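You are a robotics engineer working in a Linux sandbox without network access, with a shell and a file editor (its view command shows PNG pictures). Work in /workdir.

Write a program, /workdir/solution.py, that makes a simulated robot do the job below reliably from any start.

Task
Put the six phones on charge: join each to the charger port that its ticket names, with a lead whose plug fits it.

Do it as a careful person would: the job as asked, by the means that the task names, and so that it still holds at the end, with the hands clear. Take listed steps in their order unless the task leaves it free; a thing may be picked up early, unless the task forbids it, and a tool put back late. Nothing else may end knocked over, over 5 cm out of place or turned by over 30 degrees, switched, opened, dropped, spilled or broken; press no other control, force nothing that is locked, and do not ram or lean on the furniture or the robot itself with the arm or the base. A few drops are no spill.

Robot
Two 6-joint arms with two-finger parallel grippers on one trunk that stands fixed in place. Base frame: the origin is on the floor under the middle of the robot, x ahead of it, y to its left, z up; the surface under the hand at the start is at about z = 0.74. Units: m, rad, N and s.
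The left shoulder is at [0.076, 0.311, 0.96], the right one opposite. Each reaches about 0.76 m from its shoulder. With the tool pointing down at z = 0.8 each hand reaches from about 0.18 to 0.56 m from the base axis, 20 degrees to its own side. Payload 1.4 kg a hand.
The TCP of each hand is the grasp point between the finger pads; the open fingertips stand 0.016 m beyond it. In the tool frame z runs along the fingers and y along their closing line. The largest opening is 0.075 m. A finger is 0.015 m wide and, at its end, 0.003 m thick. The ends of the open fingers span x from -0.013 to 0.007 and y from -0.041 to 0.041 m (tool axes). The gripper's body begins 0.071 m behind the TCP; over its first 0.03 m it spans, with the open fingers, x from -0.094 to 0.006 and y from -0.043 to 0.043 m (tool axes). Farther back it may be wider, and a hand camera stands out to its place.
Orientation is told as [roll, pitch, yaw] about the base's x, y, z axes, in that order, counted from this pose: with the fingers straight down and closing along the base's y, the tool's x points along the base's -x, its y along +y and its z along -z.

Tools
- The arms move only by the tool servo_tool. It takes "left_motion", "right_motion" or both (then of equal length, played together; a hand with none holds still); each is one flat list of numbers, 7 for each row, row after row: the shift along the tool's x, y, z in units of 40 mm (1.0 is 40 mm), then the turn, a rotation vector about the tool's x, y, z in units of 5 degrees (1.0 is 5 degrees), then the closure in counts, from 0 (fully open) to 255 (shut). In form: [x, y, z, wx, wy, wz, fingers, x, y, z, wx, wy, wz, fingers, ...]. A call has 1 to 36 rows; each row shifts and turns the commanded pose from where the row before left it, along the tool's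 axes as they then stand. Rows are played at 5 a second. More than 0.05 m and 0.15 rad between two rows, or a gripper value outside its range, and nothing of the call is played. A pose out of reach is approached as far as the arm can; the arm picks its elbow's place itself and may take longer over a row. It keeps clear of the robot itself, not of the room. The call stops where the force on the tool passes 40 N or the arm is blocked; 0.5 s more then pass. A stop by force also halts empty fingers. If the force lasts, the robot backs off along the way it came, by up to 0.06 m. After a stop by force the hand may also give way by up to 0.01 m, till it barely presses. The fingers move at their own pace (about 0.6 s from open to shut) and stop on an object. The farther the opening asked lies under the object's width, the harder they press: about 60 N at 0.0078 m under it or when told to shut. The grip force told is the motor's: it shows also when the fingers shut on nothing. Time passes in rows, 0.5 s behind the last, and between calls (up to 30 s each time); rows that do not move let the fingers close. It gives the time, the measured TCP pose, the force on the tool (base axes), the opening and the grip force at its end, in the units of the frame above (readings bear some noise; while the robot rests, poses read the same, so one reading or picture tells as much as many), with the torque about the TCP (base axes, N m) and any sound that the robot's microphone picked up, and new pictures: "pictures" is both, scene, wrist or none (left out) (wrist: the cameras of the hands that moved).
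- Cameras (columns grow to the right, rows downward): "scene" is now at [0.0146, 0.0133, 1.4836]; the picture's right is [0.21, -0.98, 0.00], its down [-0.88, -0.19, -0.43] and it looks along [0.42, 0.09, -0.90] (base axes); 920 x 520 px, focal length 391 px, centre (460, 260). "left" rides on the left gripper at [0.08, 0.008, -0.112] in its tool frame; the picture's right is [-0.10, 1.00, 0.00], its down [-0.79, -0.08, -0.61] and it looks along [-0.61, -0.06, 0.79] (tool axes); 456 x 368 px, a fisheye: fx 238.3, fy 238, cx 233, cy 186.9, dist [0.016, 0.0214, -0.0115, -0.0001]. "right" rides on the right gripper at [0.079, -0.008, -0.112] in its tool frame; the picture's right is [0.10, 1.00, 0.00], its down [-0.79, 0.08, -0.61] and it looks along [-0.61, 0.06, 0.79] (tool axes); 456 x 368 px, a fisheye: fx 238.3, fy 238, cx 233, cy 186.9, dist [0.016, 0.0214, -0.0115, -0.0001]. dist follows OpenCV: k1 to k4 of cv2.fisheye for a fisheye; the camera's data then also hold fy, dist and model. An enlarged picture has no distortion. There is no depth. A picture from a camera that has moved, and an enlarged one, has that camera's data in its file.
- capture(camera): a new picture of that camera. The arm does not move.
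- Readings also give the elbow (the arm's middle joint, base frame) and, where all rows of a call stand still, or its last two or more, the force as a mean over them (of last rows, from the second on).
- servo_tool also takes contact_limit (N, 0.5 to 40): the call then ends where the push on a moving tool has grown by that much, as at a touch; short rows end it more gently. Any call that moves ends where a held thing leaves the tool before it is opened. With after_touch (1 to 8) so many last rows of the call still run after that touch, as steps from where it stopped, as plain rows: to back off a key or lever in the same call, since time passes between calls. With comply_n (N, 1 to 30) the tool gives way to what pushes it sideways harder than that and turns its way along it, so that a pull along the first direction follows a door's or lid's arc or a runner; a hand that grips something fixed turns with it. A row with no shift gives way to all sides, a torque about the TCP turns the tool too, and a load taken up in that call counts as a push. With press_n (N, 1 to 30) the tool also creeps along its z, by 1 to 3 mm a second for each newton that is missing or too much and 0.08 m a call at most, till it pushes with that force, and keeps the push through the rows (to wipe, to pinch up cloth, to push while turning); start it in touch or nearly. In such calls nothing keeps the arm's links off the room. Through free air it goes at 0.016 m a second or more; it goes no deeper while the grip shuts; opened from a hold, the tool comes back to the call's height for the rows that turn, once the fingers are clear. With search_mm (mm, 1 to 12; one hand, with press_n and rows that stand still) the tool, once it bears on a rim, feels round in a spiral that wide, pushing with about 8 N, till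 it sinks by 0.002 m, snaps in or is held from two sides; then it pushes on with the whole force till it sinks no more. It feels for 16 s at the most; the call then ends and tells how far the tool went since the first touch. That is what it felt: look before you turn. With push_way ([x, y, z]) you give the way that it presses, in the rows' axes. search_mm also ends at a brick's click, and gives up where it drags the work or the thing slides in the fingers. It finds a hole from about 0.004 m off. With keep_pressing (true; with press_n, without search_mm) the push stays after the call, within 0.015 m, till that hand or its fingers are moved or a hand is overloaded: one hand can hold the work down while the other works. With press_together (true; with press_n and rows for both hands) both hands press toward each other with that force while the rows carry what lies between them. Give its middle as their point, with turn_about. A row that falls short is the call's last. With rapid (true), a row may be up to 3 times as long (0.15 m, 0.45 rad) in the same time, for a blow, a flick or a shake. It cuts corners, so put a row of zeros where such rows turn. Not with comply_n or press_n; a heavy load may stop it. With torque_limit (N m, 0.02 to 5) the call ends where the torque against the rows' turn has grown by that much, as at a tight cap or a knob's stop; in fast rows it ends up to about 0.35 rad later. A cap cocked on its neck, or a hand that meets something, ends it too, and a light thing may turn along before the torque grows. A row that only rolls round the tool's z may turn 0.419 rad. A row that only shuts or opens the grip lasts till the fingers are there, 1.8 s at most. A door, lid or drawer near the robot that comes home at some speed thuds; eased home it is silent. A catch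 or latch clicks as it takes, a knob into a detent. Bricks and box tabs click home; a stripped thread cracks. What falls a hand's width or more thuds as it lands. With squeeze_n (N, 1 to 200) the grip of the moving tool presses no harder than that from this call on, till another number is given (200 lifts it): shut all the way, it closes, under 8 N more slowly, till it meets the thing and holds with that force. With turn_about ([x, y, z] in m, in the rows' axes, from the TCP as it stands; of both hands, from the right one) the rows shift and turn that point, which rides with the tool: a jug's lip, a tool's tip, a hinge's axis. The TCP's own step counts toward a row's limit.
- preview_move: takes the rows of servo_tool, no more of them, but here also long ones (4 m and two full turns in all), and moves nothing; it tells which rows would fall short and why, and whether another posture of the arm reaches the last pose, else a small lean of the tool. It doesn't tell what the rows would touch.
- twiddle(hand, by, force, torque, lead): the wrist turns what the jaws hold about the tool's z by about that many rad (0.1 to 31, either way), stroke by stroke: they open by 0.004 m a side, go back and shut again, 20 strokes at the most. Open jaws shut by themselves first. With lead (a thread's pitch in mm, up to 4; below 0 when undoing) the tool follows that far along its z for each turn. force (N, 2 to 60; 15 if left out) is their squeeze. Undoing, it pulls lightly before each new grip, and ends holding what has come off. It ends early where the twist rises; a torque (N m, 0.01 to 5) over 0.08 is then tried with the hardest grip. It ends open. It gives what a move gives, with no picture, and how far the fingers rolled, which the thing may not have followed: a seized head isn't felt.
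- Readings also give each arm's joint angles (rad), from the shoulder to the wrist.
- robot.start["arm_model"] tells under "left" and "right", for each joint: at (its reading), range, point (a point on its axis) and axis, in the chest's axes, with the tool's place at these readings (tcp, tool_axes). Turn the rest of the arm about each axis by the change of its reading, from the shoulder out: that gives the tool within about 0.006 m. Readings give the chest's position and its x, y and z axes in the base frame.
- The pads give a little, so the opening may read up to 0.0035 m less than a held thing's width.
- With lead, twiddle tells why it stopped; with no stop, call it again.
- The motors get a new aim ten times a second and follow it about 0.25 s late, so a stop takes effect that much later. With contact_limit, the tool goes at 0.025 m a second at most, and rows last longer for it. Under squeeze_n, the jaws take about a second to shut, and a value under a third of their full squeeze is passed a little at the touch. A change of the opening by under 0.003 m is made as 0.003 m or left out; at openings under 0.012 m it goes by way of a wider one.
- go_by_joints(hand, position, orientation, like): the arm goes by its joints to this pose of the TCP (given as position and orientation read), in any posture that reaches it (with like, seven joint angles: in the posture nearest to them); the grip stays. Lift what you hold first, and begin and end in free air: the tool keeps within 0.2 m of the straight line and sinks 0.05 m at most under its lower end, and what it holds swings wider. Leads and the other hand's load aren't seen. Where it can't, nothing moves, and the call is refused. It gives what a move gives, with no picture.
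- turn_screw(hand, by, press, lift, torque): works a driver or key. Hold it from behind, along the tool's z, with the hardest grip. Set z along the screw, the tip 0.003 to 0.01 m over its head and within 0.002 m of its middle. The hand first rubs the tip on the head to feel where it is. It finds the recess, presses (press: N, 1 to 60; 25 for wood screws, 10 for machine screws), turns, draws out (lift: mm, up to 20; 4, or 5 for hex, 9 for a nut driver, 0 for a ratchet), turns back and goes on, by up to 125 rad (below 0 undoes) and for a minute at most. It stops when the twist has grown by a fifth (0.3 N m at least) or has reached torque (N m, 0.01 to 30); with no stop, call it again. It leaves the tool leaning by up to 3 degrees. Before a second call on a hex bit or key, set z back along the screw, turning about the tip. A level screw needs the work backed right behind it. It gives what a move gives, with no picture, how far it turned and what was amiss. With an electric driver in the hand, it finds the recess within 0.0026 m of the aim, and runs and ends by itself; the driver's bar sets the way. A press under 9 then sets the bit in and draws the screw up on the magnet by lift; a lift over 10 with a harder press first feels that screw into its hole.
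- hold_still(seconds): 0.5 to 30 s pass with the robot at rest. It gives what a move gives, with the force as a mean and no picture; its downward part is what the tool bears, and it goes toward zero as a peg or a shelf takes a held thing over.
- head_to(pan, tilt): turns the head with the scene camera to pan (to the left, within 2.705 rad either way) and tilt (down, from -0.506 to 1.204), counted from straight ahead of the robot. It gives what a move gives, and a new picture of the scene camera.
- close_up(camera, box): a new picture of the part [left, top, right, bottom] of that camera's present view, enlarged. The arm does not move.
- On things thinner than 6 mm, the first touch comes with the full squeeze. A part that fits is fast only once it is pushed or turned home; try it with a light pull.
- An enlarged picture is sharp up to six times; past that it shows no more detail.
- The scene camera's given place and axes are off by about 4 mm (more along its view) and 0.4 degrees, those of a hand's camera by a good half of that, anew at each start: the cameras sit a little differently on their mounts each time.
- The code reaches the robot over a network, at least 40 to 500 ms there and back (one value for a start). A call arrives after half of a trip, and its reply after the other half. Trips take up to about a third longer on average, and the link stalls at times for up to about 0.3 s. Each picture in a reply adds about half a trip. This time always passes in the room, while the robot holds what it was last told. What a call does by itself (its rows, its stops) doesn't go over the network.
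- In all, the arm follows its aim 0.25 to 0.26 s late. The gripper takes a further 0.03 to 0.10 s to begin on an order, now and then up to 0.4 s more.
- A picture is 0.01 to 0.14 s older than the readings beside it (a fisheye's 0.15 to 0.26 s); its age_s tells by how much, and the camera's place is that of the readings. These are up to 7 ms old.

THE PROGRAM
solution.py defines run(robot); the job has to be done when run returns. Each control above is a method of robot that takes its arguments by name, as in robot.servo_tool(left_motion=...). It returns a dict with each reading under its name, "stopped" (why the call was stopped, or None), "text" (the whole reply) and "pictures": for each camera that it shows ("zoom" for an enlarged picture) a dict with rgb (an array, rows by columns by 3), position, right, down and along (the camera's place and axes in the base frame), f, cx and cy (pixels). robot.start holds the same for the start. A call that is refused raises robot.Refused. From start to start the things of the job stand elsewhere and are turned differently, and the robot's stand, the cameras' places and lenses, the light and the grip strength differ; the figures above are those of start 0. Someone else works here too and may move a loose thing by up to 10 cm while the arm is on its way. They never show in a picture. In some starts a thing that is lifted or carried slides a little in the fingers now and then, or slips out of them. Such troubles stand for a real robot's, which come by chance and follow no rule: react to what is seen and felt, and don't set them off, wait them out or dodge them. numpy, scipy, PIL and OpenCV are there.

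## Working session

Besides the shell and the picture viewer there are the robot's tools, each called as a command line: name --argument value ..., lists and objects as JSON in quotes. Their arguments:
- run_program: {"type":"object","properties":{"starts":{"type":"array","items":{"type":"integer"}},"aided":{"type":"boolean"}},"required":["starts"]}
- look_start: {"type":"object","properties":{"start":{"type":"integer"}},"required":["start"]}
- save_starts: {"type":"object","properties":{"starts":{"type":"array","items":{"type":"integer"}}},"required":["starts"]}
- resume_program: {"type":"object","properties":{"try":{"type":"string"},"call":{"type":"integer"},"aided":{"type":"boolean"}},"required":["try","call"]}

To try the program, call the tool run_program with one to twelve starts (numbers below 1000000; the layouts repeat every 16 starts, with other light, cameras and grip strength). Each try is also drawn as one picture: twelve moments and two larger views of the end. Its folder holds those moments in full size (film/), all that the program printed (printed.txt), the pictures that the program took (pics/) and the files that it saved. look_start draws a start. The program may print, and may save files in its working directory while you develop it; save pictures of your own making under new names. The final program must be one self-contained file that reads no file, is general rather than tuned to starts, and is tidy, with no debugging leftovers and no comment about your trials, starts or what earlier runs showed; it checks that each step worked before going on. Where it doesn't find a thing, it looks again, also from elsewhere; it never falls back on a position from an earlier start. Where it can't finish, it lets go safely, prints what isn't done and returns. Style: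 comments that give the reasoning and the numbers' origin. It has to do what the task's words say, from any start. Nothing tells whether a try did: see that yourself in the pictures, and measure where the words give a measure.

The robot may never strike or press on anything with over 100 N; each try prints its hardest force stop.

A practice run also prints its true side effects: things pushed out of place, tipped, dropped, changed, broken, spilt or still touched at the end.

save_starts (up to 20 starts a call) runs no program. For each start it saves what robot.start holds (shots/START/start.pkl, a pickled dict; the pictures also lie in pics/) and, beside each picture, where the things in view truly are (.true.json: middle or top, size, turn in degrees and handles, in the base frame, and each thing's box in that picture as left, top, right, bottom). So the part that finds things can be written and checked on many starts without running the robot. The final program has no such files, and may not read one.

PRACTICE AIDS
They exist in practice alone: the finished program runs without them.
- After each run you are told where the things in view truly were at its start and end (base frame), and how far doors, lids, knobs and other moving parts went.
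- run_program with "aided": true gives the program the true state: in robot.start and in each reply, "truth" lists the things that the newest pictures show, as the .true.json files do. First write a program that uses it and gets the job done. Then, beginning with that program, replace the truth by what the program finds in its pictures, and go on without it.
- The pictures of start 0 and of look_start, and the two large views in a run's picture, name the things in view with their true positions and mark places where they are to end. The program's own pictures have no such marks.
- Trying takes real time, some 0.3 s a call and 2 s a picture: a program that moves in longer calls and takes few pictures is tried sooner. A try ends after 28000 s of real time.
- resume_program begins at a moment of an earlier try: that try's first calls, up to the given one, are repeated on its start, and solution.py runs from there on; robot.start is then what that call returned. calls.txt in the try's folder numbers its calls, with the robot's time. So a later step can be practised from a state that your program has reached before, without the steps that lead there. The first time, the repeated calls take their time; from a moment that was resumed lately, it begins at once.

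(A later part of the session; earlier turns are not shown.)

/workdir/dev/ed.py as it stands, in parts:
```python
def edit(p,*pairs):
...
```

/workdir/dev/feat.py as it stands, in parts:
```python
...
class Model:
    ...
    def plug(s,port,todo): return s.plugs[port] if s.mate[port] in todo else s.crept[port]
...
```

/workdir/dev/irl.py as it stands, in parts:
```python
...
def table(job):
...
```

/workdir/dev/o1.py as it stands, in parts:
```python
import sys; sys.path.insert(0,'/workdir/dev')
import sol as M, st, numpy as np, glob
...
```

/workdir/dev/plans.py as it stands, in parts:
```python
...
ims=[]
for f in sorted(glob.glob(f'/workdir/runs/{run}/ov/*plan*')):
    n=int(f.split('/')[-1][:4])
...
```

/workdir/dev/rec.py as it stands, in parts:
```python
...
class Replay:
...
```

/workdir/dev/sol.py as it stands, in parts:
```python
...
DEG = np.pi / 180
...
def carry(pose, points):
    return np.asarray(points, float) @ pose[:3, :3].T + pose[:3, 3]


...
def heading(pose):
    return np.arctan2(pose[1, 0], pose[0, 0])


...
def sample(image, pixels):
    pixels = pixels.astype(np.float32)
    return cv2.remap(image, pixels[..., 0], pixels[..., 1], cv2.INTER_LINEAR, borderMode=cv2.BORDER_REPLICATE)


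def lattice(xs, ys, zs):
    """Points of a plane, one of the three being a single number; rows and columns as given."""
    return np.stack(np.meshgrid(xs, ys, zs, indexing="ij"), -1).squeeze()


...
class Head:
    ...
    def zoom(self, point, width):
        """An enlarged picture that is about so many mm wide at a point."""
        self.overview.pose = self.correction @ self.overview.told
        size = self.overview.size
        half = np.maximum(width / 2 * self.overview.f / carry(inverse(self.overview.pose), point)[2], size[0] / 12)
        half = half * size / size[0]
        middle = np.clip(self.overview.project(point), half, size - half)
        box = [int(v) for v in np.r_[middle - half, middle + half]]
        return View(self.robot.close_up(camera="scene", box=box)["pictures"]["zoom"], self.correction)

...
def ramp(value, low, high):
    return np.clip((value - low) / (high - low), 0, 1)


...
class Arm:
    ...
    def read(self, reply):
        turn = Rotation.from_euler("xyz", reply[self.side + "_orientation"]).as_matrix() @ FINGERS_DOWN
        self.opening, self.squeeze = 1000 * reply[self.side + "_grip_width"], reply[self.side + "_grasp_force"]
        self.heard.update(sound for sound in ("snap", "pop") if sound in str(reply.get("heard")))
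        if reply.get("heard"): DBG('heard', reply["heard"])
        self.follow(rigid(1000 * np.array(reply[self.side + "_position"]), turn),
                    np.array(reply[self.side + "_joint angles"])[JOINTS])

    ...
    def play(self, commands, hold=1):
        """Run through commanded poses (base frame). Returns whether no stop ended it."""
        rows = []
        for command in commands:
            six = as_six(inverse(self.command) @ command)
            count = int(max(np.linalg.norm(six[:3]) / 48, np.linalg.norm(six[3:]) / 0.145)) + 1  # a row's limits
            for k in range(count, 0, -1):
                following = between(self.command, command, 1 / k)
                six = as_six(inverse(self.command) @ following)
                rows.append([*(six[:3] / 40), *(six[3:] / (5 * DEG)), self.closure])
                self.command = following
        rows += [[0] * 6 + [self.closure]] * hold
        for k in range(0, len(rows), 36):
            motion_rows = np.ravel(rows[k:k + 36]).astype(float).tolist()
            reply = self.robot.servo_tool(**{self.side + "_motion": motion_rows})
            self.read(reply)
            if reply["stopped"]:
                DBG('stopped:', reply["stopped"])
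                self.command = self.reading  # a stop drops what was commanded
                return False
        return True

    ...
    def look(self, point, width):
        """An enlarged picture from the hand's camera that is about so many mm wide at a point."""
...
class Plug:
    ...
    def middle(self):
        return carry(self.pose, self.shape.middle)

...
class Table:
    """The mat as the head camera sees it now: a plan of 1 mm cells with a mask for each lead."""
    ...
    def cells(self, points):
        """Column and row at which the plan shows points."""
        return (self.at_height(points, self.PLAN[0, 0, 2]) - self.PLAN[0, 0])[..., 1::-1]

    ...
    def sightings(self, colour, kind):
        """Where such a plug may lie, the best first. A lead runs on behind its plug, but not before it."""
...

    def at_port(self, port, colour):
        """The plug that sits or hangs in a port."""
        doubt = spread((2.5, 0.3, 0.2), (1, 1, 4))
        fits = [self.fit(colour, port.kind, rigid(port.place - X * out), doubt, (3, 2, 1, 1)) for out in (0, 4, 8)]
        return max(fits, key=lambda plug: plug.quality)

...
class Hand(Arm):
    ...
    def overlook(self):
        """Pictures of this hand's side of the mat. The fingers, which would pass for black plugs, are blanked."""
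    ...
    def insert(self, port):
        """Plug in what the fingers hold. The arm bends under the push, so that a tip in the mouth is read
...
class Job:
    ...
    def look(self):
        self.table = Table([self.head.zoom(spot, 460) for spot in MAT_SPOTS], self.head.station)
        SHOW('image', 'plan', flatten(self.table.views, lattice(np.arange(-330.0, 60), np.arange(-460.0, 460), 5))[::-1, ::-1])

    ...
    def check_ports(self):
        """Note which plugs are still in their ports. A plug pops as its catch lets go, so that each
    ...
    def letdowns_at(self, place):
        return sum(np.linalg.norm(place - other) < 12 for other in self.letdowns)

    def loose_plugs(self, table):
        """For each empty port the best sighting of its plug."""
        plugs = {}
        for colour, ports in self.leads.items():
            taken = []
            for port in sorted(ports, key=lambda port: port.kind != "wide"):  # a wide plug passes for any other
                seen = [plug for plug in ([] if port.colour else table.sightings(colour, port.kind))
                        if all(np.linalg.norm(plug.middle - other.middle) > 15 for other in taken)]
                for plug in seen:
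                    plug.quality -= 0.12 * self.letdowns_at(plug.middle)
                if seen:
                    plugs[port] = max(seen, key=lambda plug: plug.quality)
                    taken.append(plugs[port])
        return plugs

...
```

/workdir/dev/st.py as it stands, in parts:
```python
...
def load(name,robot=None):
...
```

View /workdir/v/a.png

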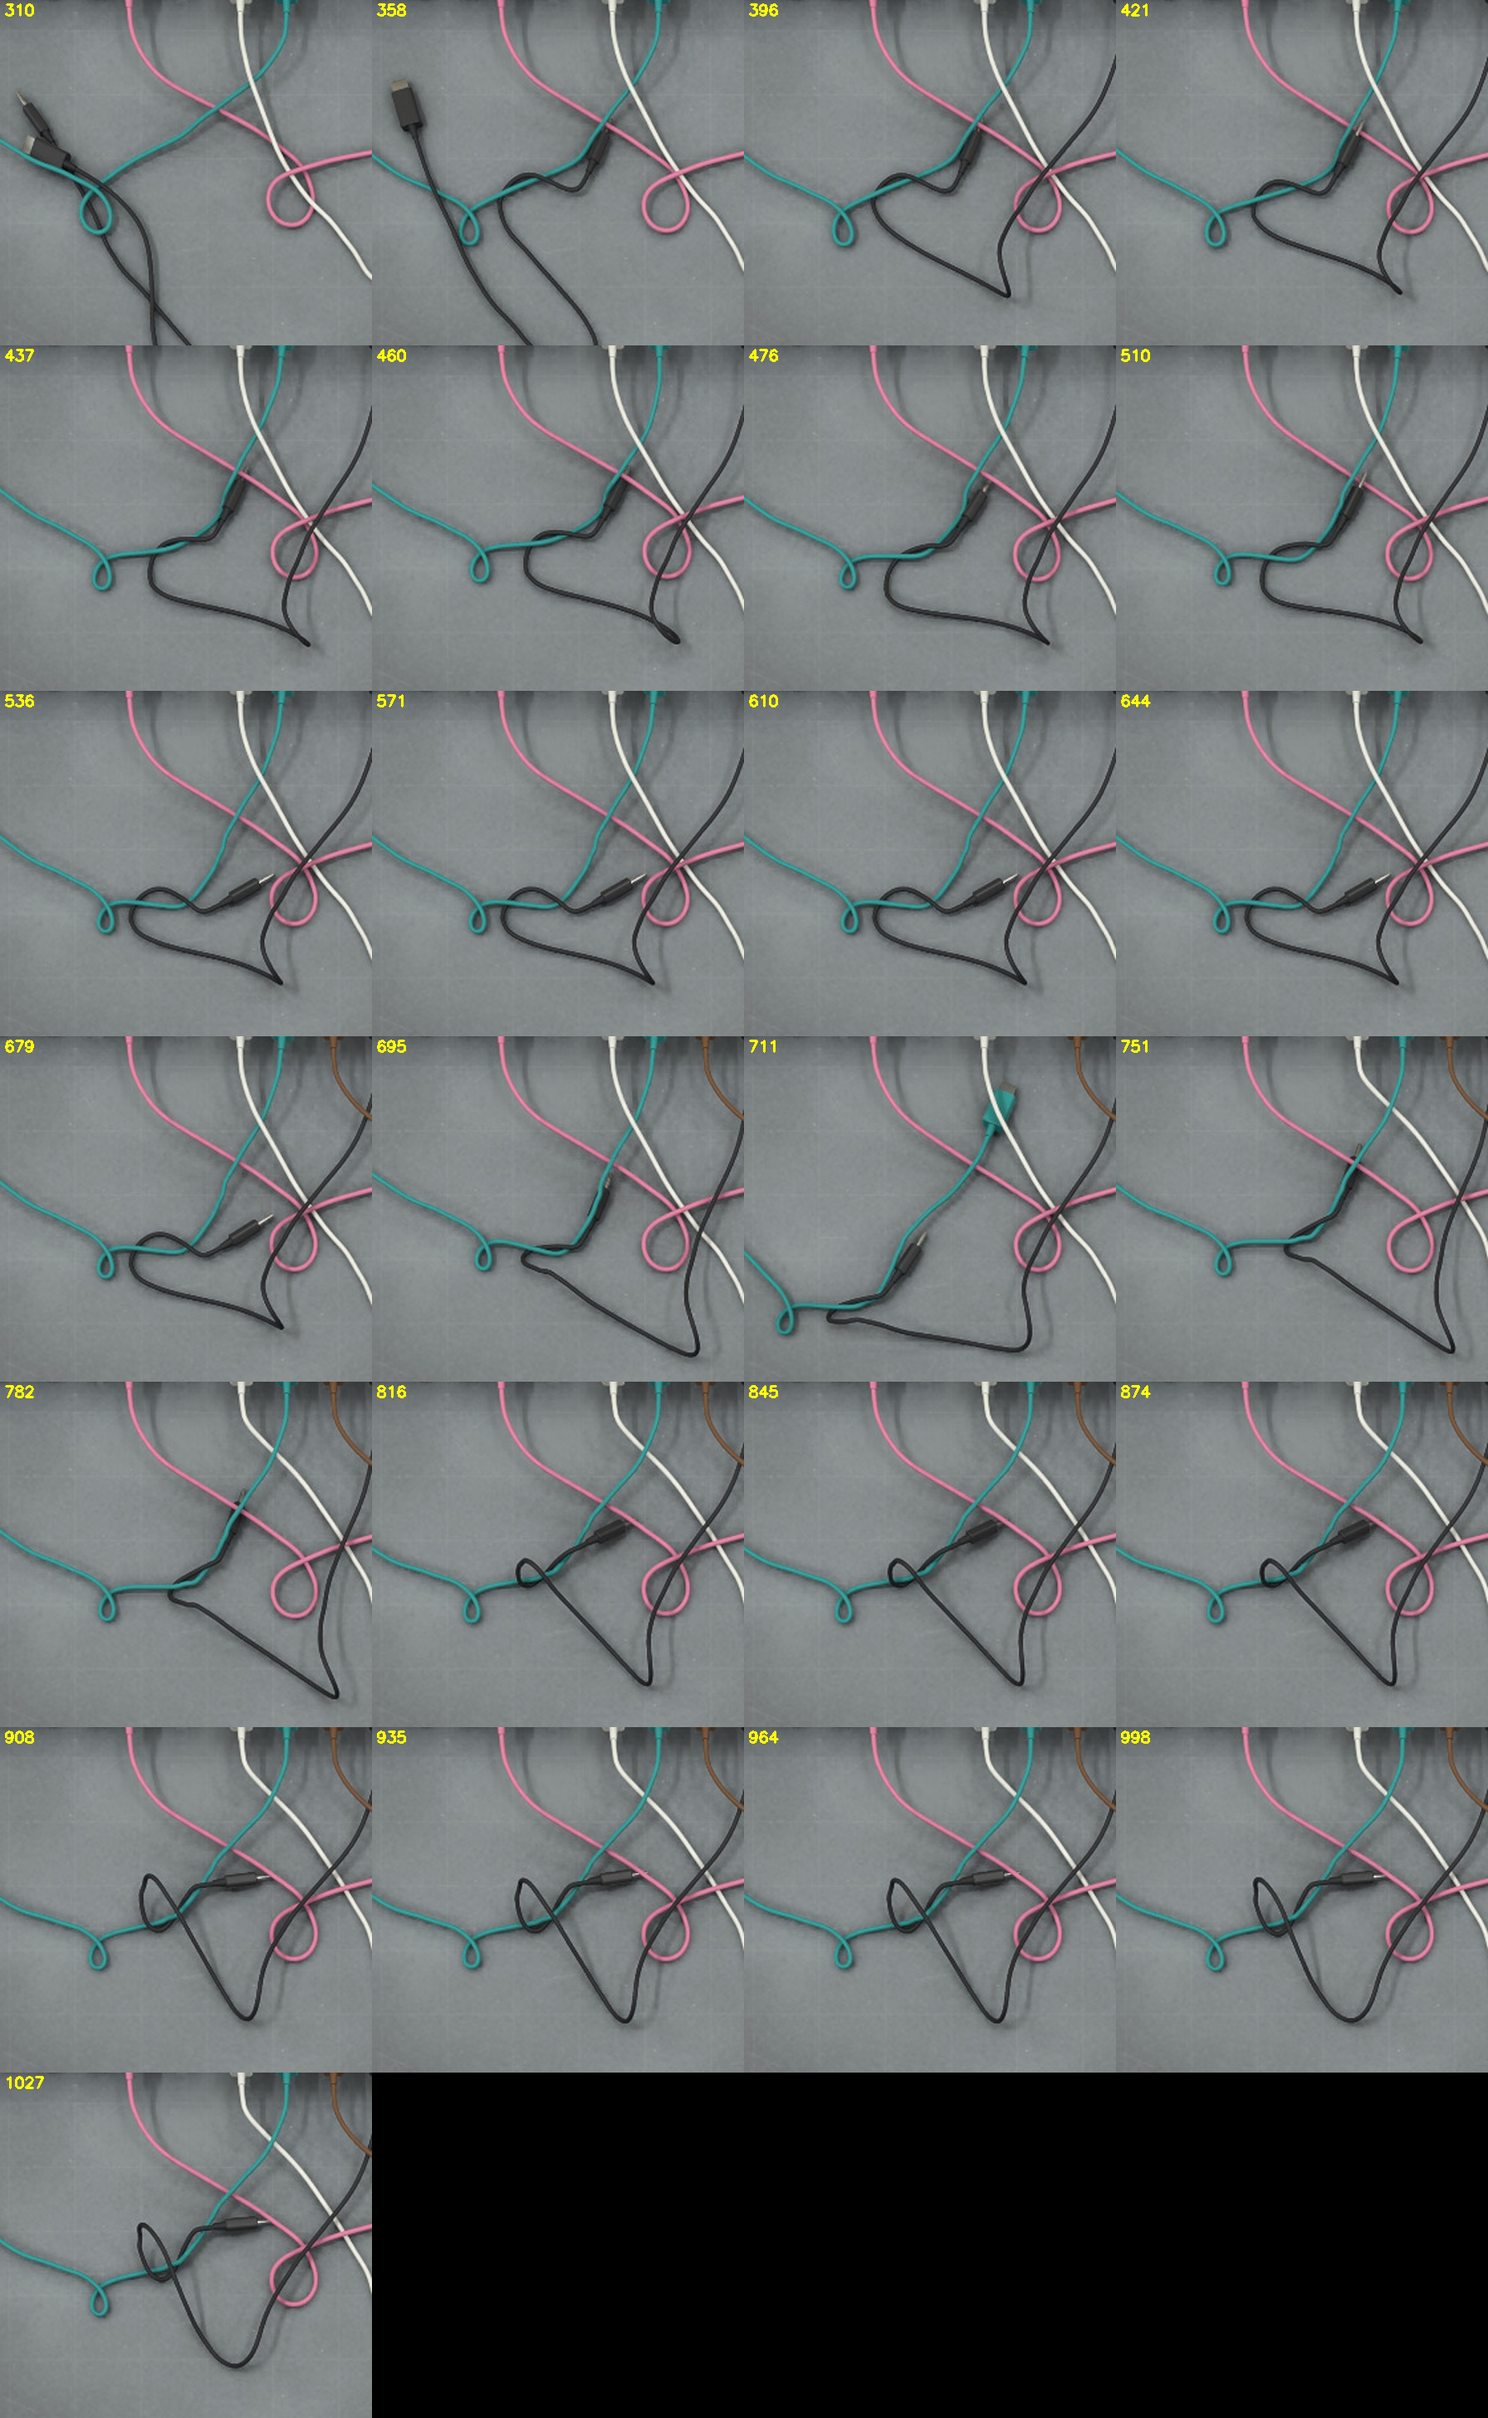

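```bash
cd /workdir && grep -E 'NOTE again' runs/081_start561/log.txt | sed 's/array//g; s/ \+/ /g' | cut -c1-150 | awk 'NR%2==0' | head -30; time python3 dev/dump.py sol runs/081_start561
```

```text
[328] NOTE again left (([-103., 240.]), 18, 0.84) (([-95., 243.]), 34, 0.95) (([-126., 232.]), 68, 0.89)
[519] NOTE again left (([-129., 92.]), -27, 0.99) (([-163., 137.]), 97, 1.04)
[769] NOTE again right (([-123., 91.]), -28, 0.92) (([-242., 35.]), -124, 0.9) (([-147., 106.]), 129, 1.03)
[800] NOTE again right (([-123., 92.]), -28, 0.88) (([-241., 36.]), -124, 0.94) (([-179., 130.]), 62, 0.9)
[834] NOTE again right (([-132., 95.]), -63, 0.76) (([-122., 88.]), -58, 0.81) (([-230., 75.]), -142, 1.34)
[863] NOTE again right (([-132., 95.]), -63, 0.78) (([-122., 88.]), -58, 0.81) (([-230., 75.]), -141, 1.22)
[892] NOTE again right (([-132., 95.]), -64, 0.73) (([-98., 112.]), 59, 0.86) (([-230., 75.]), -141, 1.11)
[944] NOTE again left (([-165., 59.]), -30, 0.66) (([-135., 57.]), 50, 0.68)
[973] NOTE again left (([-165., 153.]), 101, 0.66) (([-138., 127.]), 136, 0.7)
[1007] NOTE again left (([-124., 88.]), -86, 0.67) (([-132., 29.]), -68, 0.75)
[1036] NOTE again left (([-124., 88.]), -87, 0.66) (([-98., 111.]), 59, 0.83)
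[1065] NOTE again left (([-124., 88.]), -87, 0.6) (([-139., 129.]), 137, 0.77)
[1094] NOTE again left (([-159., 142.]), 126, 0.62) (([-98., 113.]), 58, 0.93)
[1123] NOTE again left (([-126., 85.]), -77, 0.61) (([-158., 130.]), 17, 0.73)
[1152] NOTE again left (([-124., 88.]), -87, 0.65) (([-150., 133.]), 23, 0.81)
[1181] NOTE again left (([-124., 88.]), -85, 0.71) (([-110., 108.]), -36, 0.86)
[1210] NOTE again left (([-124., 87.]), -85, 0.65) (([-150., 132.]), 22, 0.69)
[1239] NOTE again left (([-159., 141.]), 127, 0.61) (([-148., 133.]), 23, 0.68)
[1273] NOTE again left (([-125., 74.]), -74, 0.53) (([-162., 120.]), 20, 0.9)
[1306] NOTE again left (([-165., 124.]), -67, 0.54) (([-146., 119.]), 136, 0.8)
[1335] NOTE again left (([-165., 125.]), -67, 0.57) (([-146., 119.]), 137, 0.78)
[1369] NOTE again left (([-116., 79.]), 57, 0.72) (([-128., 45.]), 136, 0.94)
[1403] NOTE again left (([-237., 62.]), -112, 0.64) (([-124., 79.]), -51, 0.94)
[1432] NOTE again left (([-237., 61.]), -112, 0.66) (([-124., 79.]), -51, 0.88)
[1461] NOTE again left (([-174., 129.]), 127, 0.58) (([-124., 79.]), -51, 0.85)
081s561 47 1503
real	4m3.962s
user	4m0.592s
sys	0m2.058s
```

```bash
cd /workdir && cat > dev/again.py <<'E'
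import glob,re,numpy as np,collections
for f in sorted(glob.glob('runs/0[5-8]*_start*/log.txt')):
    L=open(f).read().split('\n'); out=[]
    for i,l in enumerate(L):
        if ' MOVE ' in l and 'NOTE again' in L[i-1]:
            s=re.findall(r'\(array\(\[ *(-?\d+)\., *(-?\d+)\.\]\), (-?\d+), ([\d.]+)\)',L[i-1]); s=np.array(s,float)
            if not len(s): continue
            b=s[s[:,3].argmax()]; d=np.linalg.norm(b[:2]-s[0,:2]); da=abs((b[2]-s[0,2]+180)%360-180)
            kind='head' if s[:,3].argmax()==0 else 'same' if d<8 and da<30 else 'OTHER'
            res='ok'
            for m in L[i+1:]:
                if 'NOTE tow l' in m or 'NOTE tow r' in m: res='tow'; break
                if 'SETBACK' in m: res='unseen' if 'not where' in m else 'else' if 'something' in m else 'late'; break
                if ' MOVE ' in m: break
            if kind=='OTHER': out.append(f"{l.split()[0]}{l.split()[2][:3]}{l.split()[3][0]}:{d:.0f}/{da:.0f}:{s[0,3]:.2f}>{b[3]:.2f}:{res}")
            else: out.append(kind[0]+':'+res)
    if out: print(f[5:-8],' '.join(out))
E
python3 dev/again.py | cut -c1-900
```

```text
050_start84 [44]blap:152/93:0.88>1.05:unseen [73]blap:122/78:0.90>0.96:unseen [102]blap:153/92:0.88>0.90:tow [135]blap:156/58:0.92>1.01:unseen [160]blap:189/33:0.66>1.09:unseen [182]blap:19/176:0.74>1.03:unseen s:unseen [250]blap:136/93:0.75>0.99:late [275]blap:140/4:0.77>0.85:late [300]blap:385/45:0.75>0.79:unseen [329]blap:10/104:0.78>0.80:tow h:tow
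051_start84 s:unseen [69]blap:163/104:0.89>0.99:unseen s:unseen [134]blap:60/49:0.86>0.97:unseen [163]blap:157/68:0.79>0.97:unseen [188]blap:17/1:0.69>1.24:ok [224]blap:127/25:0.87>1.15:unseen s:unseen s:unseen [330]blap:141/36:0.74>1.13:unseen
052_start84 s:tow s:unseen [100]blap:57/129:0.78>0.97:unseen [129]blap:7/178:0.85>1.15:unseen [154]blap:147/46:0.83>1.33:unseen [176]blap:9/172:0.77>1.09:else [214]blap:155/158:0.91>0.95:ok s:late
054_start167 s:ok s:tow [735]brow:10/6:0.73>0.84:tow [768]brow:8/3:0.80>0.92:late s:late s:late s:tow s:late s:tow s:late s:tow s:late s:late h:late s:late s:late s:tow s:late s:late s:tow s:late s:late s:tow s:tow
054_start175 s:tow
054_start179 s:tow s:else s:late
055_start191 s:tow s:tow
055_start215 h:tow
061_start326 s:late s:tow s:late s:tow s:late s:late s:tow s:late s:tow s:late s:late s:tow h:late s:late s:tow s:late s:late s:tow s:late s:late
061_start329 s:else
065_start337 s:tow s:tow
069_start377 s:unseen [579]blap:87/109:0.93>1.49:tow
069_start401 s:late s:tow h:tow
077_start433 [483]blaw:16/3:0.87>0.88:else [523]blaw:20/5:0.75>0.93:tow [557]blaw:18/1:0.73>0.95:else
080_start481 s:tow [406]blaw:100/145:0.75>0.81:unseen [593]blap:34/21:0.68>0.86:tow [654]blap:3/180:0.62>1.10:ok s:tow s:tow s:late s:tow h:tow s:tow
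080_start513 s:else [514]blaw:432/109:0.80>0.84:unseen [543]blaw:82/164:0.82>0.84:unseen h:else [615]blap:156/80:0.95>1.02:unseen [644]blap:308/15:0.55>0.98:unseen [673]blap:298/20:0.55>0.89:unseen [702]blap:133/96:0.55>0.89:unseen [731]blap:422/86:0.56>0.86:unseen [760]blaw:12/12:0.77>0.84:tow
081_start506 h:tow h:late h:tow
081_start537 s:late
081_start545 s:else s:tow
081_start561 [328]blaw:9/16:0.84>0.95:late [485]blap:10/1:0.87>1.16:late [519]blap:56/124:0.99>1.04:else [769]blap:28/157:0.92>1.03:unseen [800]blap:131/96:0.88>0.94:tow [834]blap:100/79:0.76>1.34:unseen [863]blap:100/78:0.78>1.22:unseen [892]blap:100/77:0.73>1.11:tow [917]blap:29/76:0.59>1.02:else [953]blap:63/126:0.66>1.01:unseen [982]blap:88/105:0.66>0.90:tow [1016]blap:99/43:0.67>0.97:unseen [1045]blap:90/120:0.66>0.95:unseen [1074]blap:90/120:0.60>0.83:unseen [1103]blap:68/68:0.62>0.93:unseen [1132]blap:97/52:0.61>0.86:unseen [1161]blap:52/110:0.65>0.81:unseen [1190]blap:24/49:0.71>0.86:unseen [1219]blap:13/4:0.65>0.80:unseen [1248]blap:55/102:0.61>0.80:tow [1282]blap:96/105:0.53>0.98:tow [1315]blap:48/99:0.54>1.08:unseen [1344]blap:46/100:0.57>0.94:tow [1378]blap:95/19:0.72>0.96:tow [1412]blap:116/49:0.64>0.96:unseen [1441]blap:126/161:0.66>0.91:unseen [1470]blap:71/178:0.58>0.85:o
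```

```bash
cd /workdir && cat > dev/bare.py <<'E'
import sys,glob,pickle; sys.path.insert(0,'/workdir/dev')
import sol as M, st, rec, numpy as np
from sol import *
M.DBG=M.SHOW=lambda *a:None
run=sys.argv[1]; R=rec.Replay('/workdir/runs/'+run.replace('s','_start')); out=[]
for n in sorted(int(f.split('_')[-1][:-4]) for f in glob.glob(f'dev/states/{run}_[0-9]*.pkl')):
    if R.log[n+5][0]!='servo_tool' or [R.log[n+k][0] for k in range(6,13)]!=['close_up']*7: continue
    R.n=n; job=st.load(f'{run}_{n}',R); job.look(); job.check_ports()
    tabs=[('head',job.table)]
    while [R.log[R.n+k][0] for k in range(2,9)]==['close_up']*7:
        hand=[h for h in job.hands if R.log[R.n+2][1]['camera']==h.side][0]; tabs.append((hand.side,Table(hand.overlook(),job.head.station)))
    rows=[]
    for name,t in tabs:
        for port in job.leads['black']:
            if not port.colour:
                for p in t.sightings('black',port.kind)[:4]:
                    pts=carry(p.pose,lattice(-np.arange(2,p.shape.length-1),np.linspace(-.35,.35,5)*p.shape.width,0))
                    c=job.table.cells(pts)
                    rows.append((n,name,port.kind,p.middle[:2].round(),round(heading(p.pose)/DEG),p.quality,sample(job.table.covered,c).mean(),sample(job.table.masks['black'],c).mean()))
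    out+=rows
pickle.dump(out,open(f'dev/states/{run}_bare.pkl','wb'))
for r in out:
    if r[5]>0.75 or r[1]=='head' and r[5]>0.55: print(r[0],r[1][0],r[2][0],r[3],r[4],'q%.2f cov %.2f blk %.2f'%r[5:])
E
time python3 dev/bare.py 081s561 > /tmp/bare.txt; awk '{printf "%s | ", $0; if (NR%3==0) print ""}' /tmp/bare.txt | sed 's/\. */ /2; s/  */ /g' | head -60
```

```text
Traceback (most recent call last):
  File "/workdir/dev/bare.py", line 7, in <module>
    if R.log[n+5][0]!='servo_tool' or [R.log[n+k][0] for k in range(6,13)]!=['close_up']*7: continue
       ~~~~~^^^^^
IndexError: list index out of range

real	1m58.047s
user	1m57.630s
sys	0m0.772s
```

```bash
cd /workdir && sed -i 's/    if R.log\[n+5\]/    if n+20>len(R.log) or R.log[n+5]/' dev/bare.py && (python3 dev/bare.py 080s513 > /tmp/bare2.txt 2>&1 & python3 dev/bare.py 081s561 > /tmp/bare.txt; wait); awk '{printf "%s | ", $0; if (NR%3==0) print ""}' /tmp/bare.txt | sed 's/\.\([] ]\)/\1/g; s/  */ /g; s/ cov//g; s/ blk//g; s/0\././g' | head -70
```

```text
306 h p [-101 242] 35 q1.40 1.00 1.00 | 306 h p [-128 234] 69 q.83 1.00 1.00 | 306 h p [-226 154] -2 q.58 .70 .70 | 
306 h w [-103 240] 18 q.84 .82 .82 | 306 h w [-126 230] 69 q.82 .95 .95 | 306 h w [-160 181] 28 q.60 .42 .42 | 
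306 r p [-99 242] 35 q1.37 1.00 1.00 | 306 r p [-149 196] -116 q.77 .90 .67 | 306 r w [-95 243] 34 q.95 .64 .64 | 
306 r w [-236 155] -160 q.86 .77 .77 | 306 l p [-100 243] 36 q1.45 1.00 1.00 | 306 l w [-126 232] 68 q.89 .98 .98 | 
306 l w [-103 244] 36 q.85 .69 .69 | 472 h p [-123 91] -31 q1.11 .92 .91 | 472 h p [-123 91] -31 q1.11 .92 .91 | 
472 h p [-226 50] -115 q.80 .59 .59 | 472 h p [-213 138] 79 q.75 .50 .50 | 472 l p [-131 97] -30 q1.28 1.00 .99 | 
472 l p [-152 112] 139 q.92 .99 .73 | 472 l p [-232 39] -121 q.85 .29 .29 | 472 l p [-274 -237] 17 q.76 .00 .00 | 
506 h p [-129 92] -27 q1.35 1.00 1.00 | 506 h p [-152 105] 145 q.78 1.00 1.00 | 506 h p [-218 61] -111 q.71 .51 .51 | 
506 h p [-183 157] 7 q.69 .55 .55 | 506 l p [-129 93] -27 q1.38 .99 .99 | 506 l p [-163 137] 97 q1.04 .86 .86 | 
506 l p [-228 42] -122 q.80 .33 .33 | 747 h p [-123 91] -28 q1.28 1.00 .99 | 747 h p [-139 99] 154 q.56 .86 .86 | 
747 l p [-117 100] -25 q1.09 .44 .10 | 747 l p [-242 35] -124 q.90 .31 .31 | 747 l p [-174 134] 67 q.77 .61 .61 | 
747 r p [-147 106] 129 q1.03 .87 .79 | 747 r p [-130 96] -22 q.96 .97 .94 | 747 r p [-179 130] 63 q.88 .42 .42 | 
778 h p [-123 92] -28 q1.24 .99 .99 | 778 l p [-117 100] -25 q1.03 .45 .10 | 778 l p [-241 36] -124 q.94 .34 .34 | 
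778 l p [-174 133] 66 q.78 .60 .59 | 778 r p [-131 97] -18 q1.08 .97 .86 | 778 r p [-138 99] 156 q1.02 .85 .85 | 
778 r p [-179 130] 62 q.90 .40 .40 | 778 r p [-97 82] -28 q.77 .59 .04 | 812 h p [-132 95] -63 q1.00 .86 .86 | 
812 h p [-127 88] -57 q.81 1.00 1.00 | 812 l p [-122 88] -58 q1.05 .99 .99 | 812 r p [-230 75] -142 q1.34 .46 .46 | 
812 r p [-230 75] -142 q1.31 .46 .46 | 812 r p [-158 168] 54 q.93 .38 .14 | 841 h p [-132 95] -63 q1.02 .87 .87 | 
841 h p [-127 88] -57 q.81 1.00 1.00 | 841 h p [-161 135] -69 q.55 .54 .54 | 841 l p [-122 88] -58 q1.05 1.00 1.00 | 
841 l p [-152 143] 115 q.80 .43 .29 | 841 r p [-230 75] -141 q1.34 .46 .46 | 841 r p [-158 168] 54 q.89 .37 .13 | 
870 h p [-132 95] -64 q.97 .86 .86 | 870 h p [-127 88] -57 q.82 1.00 1.00 | 870 h p [-160 145] -92 q.60 .88 .52 | 
870 l p [-122 88] -58 q.97 1.00 1.00 | 870 l p [-98 112] 59 q.86 .04 .00 | 870 r p [-230 75] -141 q1.35 .45 .45 | 
870 r p [-230 75] -142 q1.34 .45 .45 | 870 r p [-158 169] 54 q.90 .37 .13 | 904 h p [-127 85] -76 q.69 .79 .79 | 
904 h p [-157 143] 132 q.59 .94 .58 | 904 h p [-164 153] 104 q.59 .48 .48 | 904 h p [-131 110] 103 q.56 .96 .89 | 
904 l p [-151 127] 28 q1.02 .50 .26 | 904 l p [-125 89] -80 q1.00 .71 .71 | 904 l p [-127 96] 105 q.90 .83 .83 | 
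931 h p [-126 82] -75 q.70 .87 .87 | 931 h p [-165 59] -30 q.66 .89 .70 | 931 h p [-165 153] 101 q.63 .47 .47 | 
931 h p [-128 95] -84 q.63 .95 .95 | 931 l p [-124 86] -79 q.89 .72 .72 | 931 r p [-222 85] -156 q1.01 .23 .23 | 
931 r p [-124 88] -83 q.99 .75 .75 | 931 r p [-139 170] 34 q.86 .01 .01 | 960 h p [-128 95] -85 q.71 .95 .95 | 
960 h p [-126 83] -75 q.69 .88 .88 | 960 h p [-165 153] 101 q.66 .48 .48 | 960 h p [-165 59] -30 q.66 .89 .70 | 
960 l p [-124 86] -79 q.93 .73 .73 | 960 r p [-124 88] -82 q1.02 .75 .75 | 960 r p [-222 86] -154 q1.02 .29 .29 | 
960 r p [-141 175] 38 q.81 .00 .00 | 994 h p [-124 88] -86 q1.03 .85 .85 | 994 h p [-126 85] -77 q.76 .88 .87 | 
994 h p [-159 142] 126 q.73 .98 .69 | 994 l p [-157 130] 17 q.98 .48 .25 | 994 l p [-124 88] -82 q.89 .85 .85 | 
994 l p [-124 88] 98 q.84 .85 .85 | 994 r p [-222 100] -129 q.97 .10 .10 | 994 r p [-220 91] 164 q.89 .04 .04 | 
994 r p [-139 177] 30 q.86 .00 .00 | 994 r p [-209 115] -131 q.85 .39 .39 | 1023 h p [-124 88] -87 q1.02 .85 .85 | 
1023 h p [-126 85] -77 q.75 .88 .87 | 1023 h p [-159 141] 126 q.72 .98 .68 | 1023 h p [-155 157] -159 q.56 .65 .54 | 
1023 l p [-149 133] 23 q.86 .58 .34 | 1023 l p [-98 111] 59 q.83 .11 .00 | 1023 l p [-162 149] 104 q.79 .92 .77 | 
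1023 l p [-114 86] 57 q.78 .50 .50 | 1023 r p [-222 100] -129 q.97 .08 .08 | 1023 r p [-139 177] 33 q.95 .00 .00 | 
1023 r p [-125 90] -85 q.95 .85 .85 | 1023 r p [-220 91] 164 q.89 .04 .04 | 1052 h p [-124 88] -87 q.96 .83 .83 | 
1052 h p [-159 141] 126 q.70 .98 .68 | 1052 h p [-126 85] -77 q.70 .87 .86 | 1052 l p [-124 88] -82 q.96 .83 .83 | 
1052 l p [-149 133] 24 q.89 .58 .35 | 1052 l p [-139 129] 137 q.77 .55 .49 | 1052 r p [-125 90] -87 q.96 .84 .84 | 
1052 r p [-139 177] 33 q.95 .00 .00 | 1052 r p [-222 100] -129 q.93 .08 .08 | 1052 r p [-214 110] -131 q.81 .24 .24 | 
1081 h p [-124 88] -87 q.97 .83 .83 | 1081 h p [-159 142] 126 q.74 .98 .70 | 1081 h p [-126 85] -77 q.69 .87 .86 | 
1081 l p [-157 130] 19 q.99 .50 .26 | 1081 l p [-98 113] 58 q.93 .05 .00 | 1081 r p [-125 90] -84 q.98 .85 .85 | 
1081 r p [-139 177] 32 q.96 .00 .00 | 1081 r p [-222 100] -131 q.94 .06 .06 | 1081 r p [-210 114] -131 q.77 .37 .37 | 
1110 h p [-124 88] -87 q.93 .83 .83 | 1110 h p [-126 85] -77 q.73 .87 .86 | 1110 h p [-159 141] 127 q.68 .98 .68 | 
1110 l p [-158 130] 17 q.97 .48 .26 | 1110 l p [-124 88] -82 q.92 .83 .83 | 1110 r p [-222 100] -129 q.98 .05 .05 | 
1110 r p [-139 177] 32 q.95 .00 .00 | 1110 r p [-219 91] 164 q.87 .02 .02 | 1110 r p [-124 89] -83 q.86 .82 .82 | 
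1139 h p [-124 88] -87 q1.01 .84 .84 | 1139 h p [-126 85] -78 q.73 .87 .87 | 1139 h p [-159 141] 126 q.73 .98 .68 | 
1139 l p [-150 133] 23 q.93 .58 .34 | 1139 l p [-98 112] 59 q.86 .06 .00 | 1139 l p [-100 109] 59 q.80 .20 .00 | 
1139 l p [-114 86] 57 q.79 .51 .51 | 1139 r p [-222 100] -129 q.97 .11 .11 | 1139 r p [-125 89] -84 q.94 .85 .85 | 
1139 r p [-139 177] 32 q.94 .00 .00 | 1139 r p [-220 91] 164 q.89 .05 .05 | 1168 h p [-124 88] -85 q1.07 .79 .79 | 
1168 h p [-124 88] -86 q.96 .79 .79 | 1168 h p [-159 141] 127 q.75 .98 .69 | 1168 h p [-130 110] 102 q.59 .96 .80 | 
1168 l p [-151 132] 21 q.87 .58 .35 | 1168 l p [-124 88] -82 q.87 .78 .78 | 1168 l p [-98 112] 59 q.87 .06 .00 | 
1168 l p [-110 108] -36 q.86 .35 .00 | 1168 r p [-222 100] -129 q.95 .09 .09 | 1168 r p [-138 177] 32 q.94 .00 .00 | 
1168 r p [-124 84] -84 q.90 .78 .77 | 1168 r p [-222 100] -131 q.90 .06 .06 | 1197 h p [-124 87] -85 q1.01 .78 .78 | 
1197 h p [-159 142] 127 q.73 .98 .69 | 1197 h p [-126 84] -77 q.66 .84 .83 | 1197 h p [-130 110] 102 q.58 .96 .80 | 
1197 l p [-150 132] 22 q.93 .59 .35 | 1197 l p [-124 88] -82 q.85 .78 .78 | 1197 r p [-139 177] 31 q.96 .00 .00 | 
1197 r p [-222 100] -130 q.94 .09 .09 | 1197 r p [-130 76] -81 q.80 .51 .51 | 1197 r p [-214 110] -132 q.79 .25 .25 | 
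1226 h p [-124 88] -86 q.93 .78 .78 | 1226 h p [-159 141] 127 q.73 .98 .69 | 1226 h p [-126 82] -76 q.65 .83 .80 | 
1226 h p [-130 110] 102 q.57 .96 .81 | 1226 l p [-148 133] 23 q.92 .58 .34 | 1226 l p [-124 88] -82 q.91 .78 .78 | 
1226 r p [-125 88] -84 q1.06 .78 .78 | 1226 r p [-139 177] 31 q.97 .00 .00 | 1226 r p [-222 100] -129 q.95 .10 .10 | 
1226 r p [-127 103] 107 q.81 .93 .93 | 1260 h p [-125 74] -74 q.65 .92 .89 | 1260 h p [-165 130] 129 q.63 .94 .66 | 
1260 h p [-165 124] -64 q.58 .78 .72 | 1260 l p [-162 120] 20 q1.02 .53 .28 | 1260 l p [-169 117] 17 q.95 .21 .20 | 
1260 l p [-146 118] 138 q.94 .53 .37 | 1260 l p [-168 139] 100 q.81 .80 .68 | 1260 r p [-147 167] 31 q.98 .00 .00 | 
1260 r p [-226 89] -135 q.93 .06 .06 | 1293 h p [-165 124] -67 q.66 .75 .72 | 1293 h p [-128 72] -66 q.61 .87 .87 | 
1293 l p [-146 119] 136 q.92 .49 .36 | 1293 r p [-147 168] 32 q1.08 .00 .00 | 1293 r p [-124 82] -83 q1.02 .91 .91 | 
1293 r p [-226 88] -134 q.94 .08 .08 | 1293 r p [-171 139] 111 q.85 .61 .61 | 1322 h p [-165 125] -67 q.69 .75 .72 | 
1322 h p [-126 77] -74 q.66 .93 .93 | 1322 h p [-126 88] 110 q.60 .94 .94 | 1322 l p [-157 122] 24 q.93 .55 .32 | 
1322 l p [-146 119] 137 q.90 .50 .37 | 1322 l p [-123 79] -76 q.82 .90 .90 | 1322 r p [-148 168] 33 q1.06 .00 .00 | 
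1322 r p [-226 88] -135 q.98 .05 .05 | 1322 r p [-224 79] 153 q.81 .02 .02 | 1322 r p [-171 138] 111 q.81 .61 .61 | 
1356 h p [-116 79] 57 q.72 .59 .59 | 1356 h p [-229 79] -122 q.70 .50 .50 | 1356 h p [-126 72] -72 q.69 .96 .91 | 
```

```bash
cd /workdir && cp dev/sol.py dev/old081.py && python3 - <<'E'
import sys; sys.path.insert(0,'dev')
from ed import edit
edit('f_table.py',('''    def at_port(self, port, colour):
''','''    def bareness(self, plug):
        """From 0 to 1, how bare the mat is at a supposed plug. Leads cover 70 % or more of a real one's top."""
        top = lattice(-np.arange(2, plug.shape.length - 1), np.linspace(-0.35, 0.35, 5) * plug.shape.width, 0)
        return ramp(sample(self.covered, self.cells(carry(plug.pose, top))).mean(), 0.7, 0.3)

    def at_port(self, port, colour):
'''))
edit('i_job.py',('''        """For each empty port the best sighting of its plug."""
''','''        """For each empty port the best sighting of its plug. A hand's camera takes a raised
        stretch of cord, or its shadow, for a plug; the head camera then shows bare mat in that place."""
'''),('''                    plug.quality -= 0.12 * self.letdowns_at(plug.middle)
''','''                    plug.quality -= 0.12 * self.letdowns_at(plug.middle) + 0.6 * self.table.bareness(plug)
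'''))
E
python3 dev/build.py; cat > dev/bare2.py <<'E'
import sys,glob,pickle; sys.path.insert(0,'/workdir/dev')
import sol as M, st, rec, numpy as np
from sol import *
M.DBG=M.SHOW=lambda *a:None
for run in sys.argv[1:]:
    R=rec.Replay('/workdir/runs/'+run.replace('s','_start')); cnt=0
    for n in sorted(int(f.split('_')[-1][:-4]) for f in glob.glob(f'dev/states/{run}_[0-9]*.pkl')):
        try: R.n=n; job=st.load(f'{run}_{n}',R); job.look(); job.check_ports()
        except BaseException as e: print(run,n,repr(e)[:50]); continue
        memo={}; f=job.table.sightings
        job.table.sightings=lambda c,k: [copy(p) for p in (memo[c,k] if (c,k) in memo else memo.setdefault((c,k),f(c,k)))]
        new=job.loose_plugs(job.table); job.table.bareness=lambda p:0; old=job.loose_plugs(job.table); cnt+=len(old)
        for port in old:
            a,b=old[port],new.get(port)
            if b is None or abs(a.quality-b.quality)>1e-6: print(run,n,a,a.middle[:2].round(),round(heading(a.pose)/DEG),'%.2f'%a.quality,'->',*((b.middle[:2].round(),round(heading(b.pose)/DEG),'%.2f'%b.quality) if b else ()),flush=True)
    print(run,cnt,flush=True)
E
(python3 dev/bare2.py 080s481 080s513 069s377 069s382 > /tmp/b1.txt 2>&1 & python3 dev/bare2.py 081s561 065s345 069s398 061s326 > /tmp/b2.txt 2>&1; wait); cat /tmp/b1.txt /tmp/b2.txt | cut -c1-140
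```

```text
080s481 384 black wide plug [-145.  222.] 63 0.75 -> [-129.  210.] 59 0.73
080s481 384 black pin plug [-129.  207.] 57 1.11 -> [-141.  223.] 66 0.88
080s481 93
080s513 83
069s377 499 black pin plug [-26. 217.] 78 1.31 -> [-26. 217.] 78 1.14
069s377 515 black pin plug [-141.   97.] -18 0.93 -> [-141.   97.] -18 0.90
069s377 106
069s382 98
081s561 904 black pin plug [-164.  153.] 104 0.59 -> [-127.   85.] -76 0.57
081s561 960 black pin plug [-165.  153.] 101 0.66 -> [-165.   59.] -30 0.66
081s561 1356 black pin plug [-116.   79.] 57 0.72 -> [-126.   72.] -72 0.57
081s561 1390 black pin plug [-237.   62.] -112 0.64 -> [-174.  129.] 126 0.56
081s561 1419 black pin plug [-237.   61.] -112 0.66 -> [-174.  129.] 127 0.53
081s561 153
065s345 600 black pin plug [-22. 217.] 77 1.35 -> [-22. 217.] 77 1.34
065s345 616 black pin plug [-35. 145.] 87 1.33 -> [-35. 145.] 87 1.28
065s345 123
069s398 114
061s326 955 pink wide plug [-130. -110.] -18 0.83 -> [-130. -110.] -18 0.83
061s326 1161 pink wide plug [-107. -129.] -18 0.85 -> [-107. -129.] -18 0.82
061s326 1472 pink wide plug [-123. -118.] -29 0.56 -> [-123. -118.] -29 0.55
061s326 123
```

```bash
cd /workdir && grep -E '\] plan|MOVE' runs/081_start529/log.txt | cut -c1-100 | tail -14; python3 - <<'E'
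import glob,cv2,numpy as np
ims=[]
for run,a,b in (('081_start529',300,510),('081_start545',330,430),('055_start177',190,360)):
    row=[]
    for f in sorted(glob.glob(f'/workdir/runs/{run}/ov/*plan*')):
        n=int(f.split('/')[-1][:4])
        if a<=n<=b:
            im=cv2.imread(f)[50:390,40:470].copy(); cv2.putText(im,run[-3:]+':'+str(n),(5,330),0,.6,(0,255,255),2); row.append(im)
    row=row[-5:] if run.startswith('081_start529') else row[:4]
    row=(row+[row[0]*0]*4)[:4]; ims.append(np.hstack(row))
cv2.imwrite('v/a.png',np.vstack(ims))
E
```

```text
[238] plan ytTKkbB 8.5 kept 10.3
[238] MOVE brown wide plug [-122. -151.] 18 charger port 3 ['r'] q1.48 land 0 slide 15 room 7  
[275] plan ybtTKk 8.6 kept 9.3
[275] MOVE yellow small plug [ -99. -281.] -54 phone 5 from the left ['r'] q1.50 land 0 slide 0 room
[314] plan btTKk 5.8 kept 6.4
[314] MOVE brown pin plug [ -39. -197.] -17 phone 6 from the left ['r'] q1.48 land 0 slide 0 room 7 
[349] plan tTKk 3.7 kept 4.7
[349] MOVE teal wide plug [-107.  192.] -25 charger port 2 ['l'] q1.48 land 0 slide 0 room 7  
[387] plan tKk 4.4 kept 4.4
[387] MOVE teal small plug [-69. 103.] 26 phone 1 from the left ['l', 'r'] q1.49 land 21 slide 0 roo
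[428] plan Kk 4.2 kept 4.2
[428] MOVE black wide plug [-109.  280.] 63 charger port 4 ['l'] q1.46 land 0 slide 0 room 4  
[468] plan k 2.3 kept 2.3
[468] MOVE black pin plug [-68. 257.] 78 phone 2 from the left ['l'] q1.43 land -18 slide 0 room 7  
```

View /workdir/v/a.png

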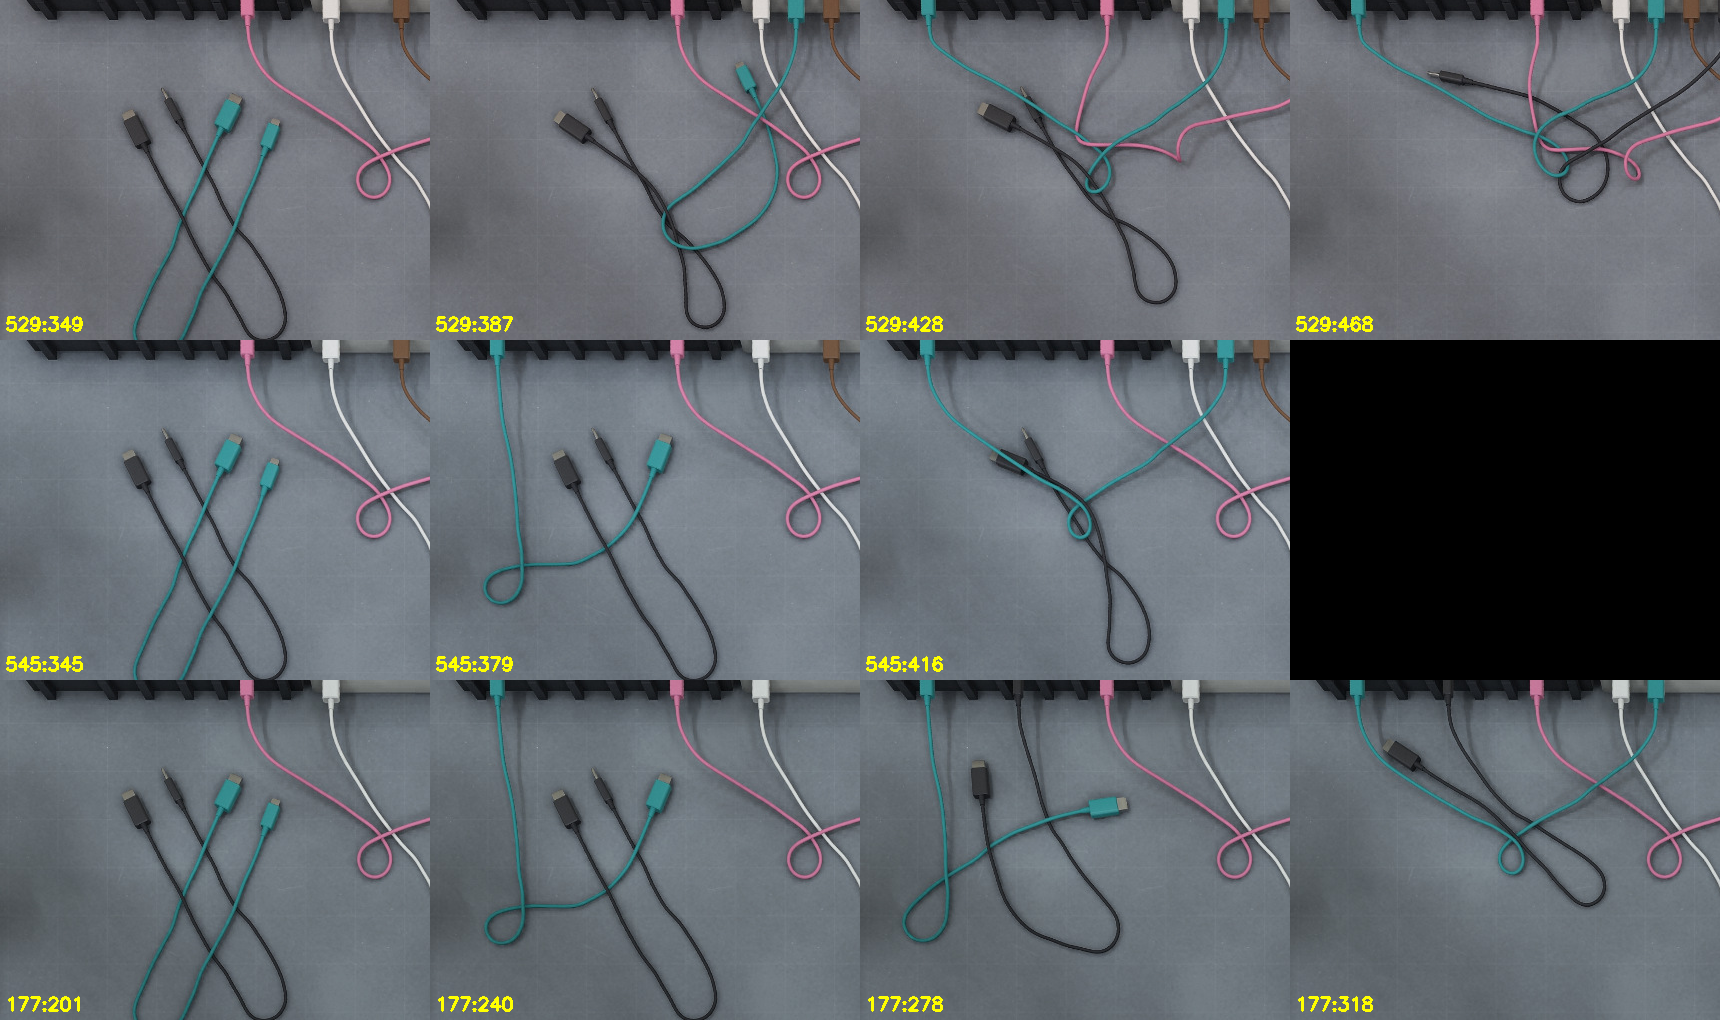

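```bash
cd /workdir && cat > dev/slant.py <<'E'
import sys,glob,pickle; sys.path.insert(0,'/workdir/dev')
import numpy as np, sol as M
from sol import *
rows=[]
for f in sorted(glob.glob('dev/states/*_steps.pkl')):
    try: S=pickle.load(open(f,'rb'))
    except Exception as e: continue
    for a,b in zip(S,S[1:]):
        port=a['chosen']
        if port not in b['filled'] or port in a['filled'] or port not in a['plugs']: continue
        c=b['filled'][port]; ends=a['leads'][c]; other=[e for e in ends if e[0]!=port][0]; me=[e for e in ends if e[0]==port][0]
        if other[0] in a['filled'] or other[0] not in a['plugs']: continue
        P,Q=a['plugs'][port][2],a['plugs'][other[0]][2]
        if abs(heading(P))>1 or abs(heading(Q))>1: continue
        y0=(P[1,3]+Q[1,3])/2-280*(P[1,0]+Q[1,0])/2
        pts=b['cords'][c]; y=me[2]; ys=[]
        for x in range(-40,-131,-6):   # follow the leg
            near=pts[(abs(pts[:,0]-x)<3)&(abs(pts[:,1]-y)<14)]
            if len(near): y=np.median(near[:,1]); ys.append(x)
        if len(ys)<11 or ys[-1]>-124: continue
        free=Q[1,3]; old=free+np.clip(me[2]-free,-150,150)
        rows.append((y0-me[2],old-me[2],(y-me[2])*230/88,free-me[2]))
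R=np.array(rows); print(len(R))
for name,A in (('old',R[:,1:2]),('bend',R[:,:1]),('both',R[:,:2]),('bend+free',R[:,[0,3]])):
    k=np.linalg.lstsq(A,R[:,2],rcond=None)[0]; print(name,k.round(2),'rms',np.std(R[:,2]-A@k).round(), 'mad',np.median(abs(R[:,2]-A@k)).round())
print('as is',np.sqrt(np.mean((R[:,2]-R[:,1])**2)).round(),np.median(abs(R[:,2]-R[:,1])).round())
for lo in range(-350,350,70):
    m=(R[:,0]>=lo)&(R[:,0]<lo+70)
    if m.any(): print(lo,m.sum(),'old',R[m,1].mean().round(),'seen',R[m,2].mean().round(),R[m,2].std().round())
E
python3 dev/slant.py
```

```text
270
old [0.92] rms 67.0 mad 33.0
bend [0.34] rms 51.0 mad 29.0
both [0.31 0.14] rms 51.0 mad 29.0
bend+free [0.26 0.11] rms 50.0 mad 27.0
as is 67.0 33.0
-350 16 old -79.0 seen -85.0 43.0
-280 25 old -32.0 seen -92.0 72.0
-210 33 old -31.0 seen -73.0 39.0
-140 41 old -25.0 seen -56.0 41.0
-70 33 old -7.0 seen -20.0 41.0
0 26 old 20.0 seen 40.0 43.0
70 29 old 14.0 seen 40.0 28.0
140 20 old 9.0 seen 75.0 37.0
210 27 old 19.0 seen 85.0 81.0
280 7 old 63.0 seen 64.0 61.0
```

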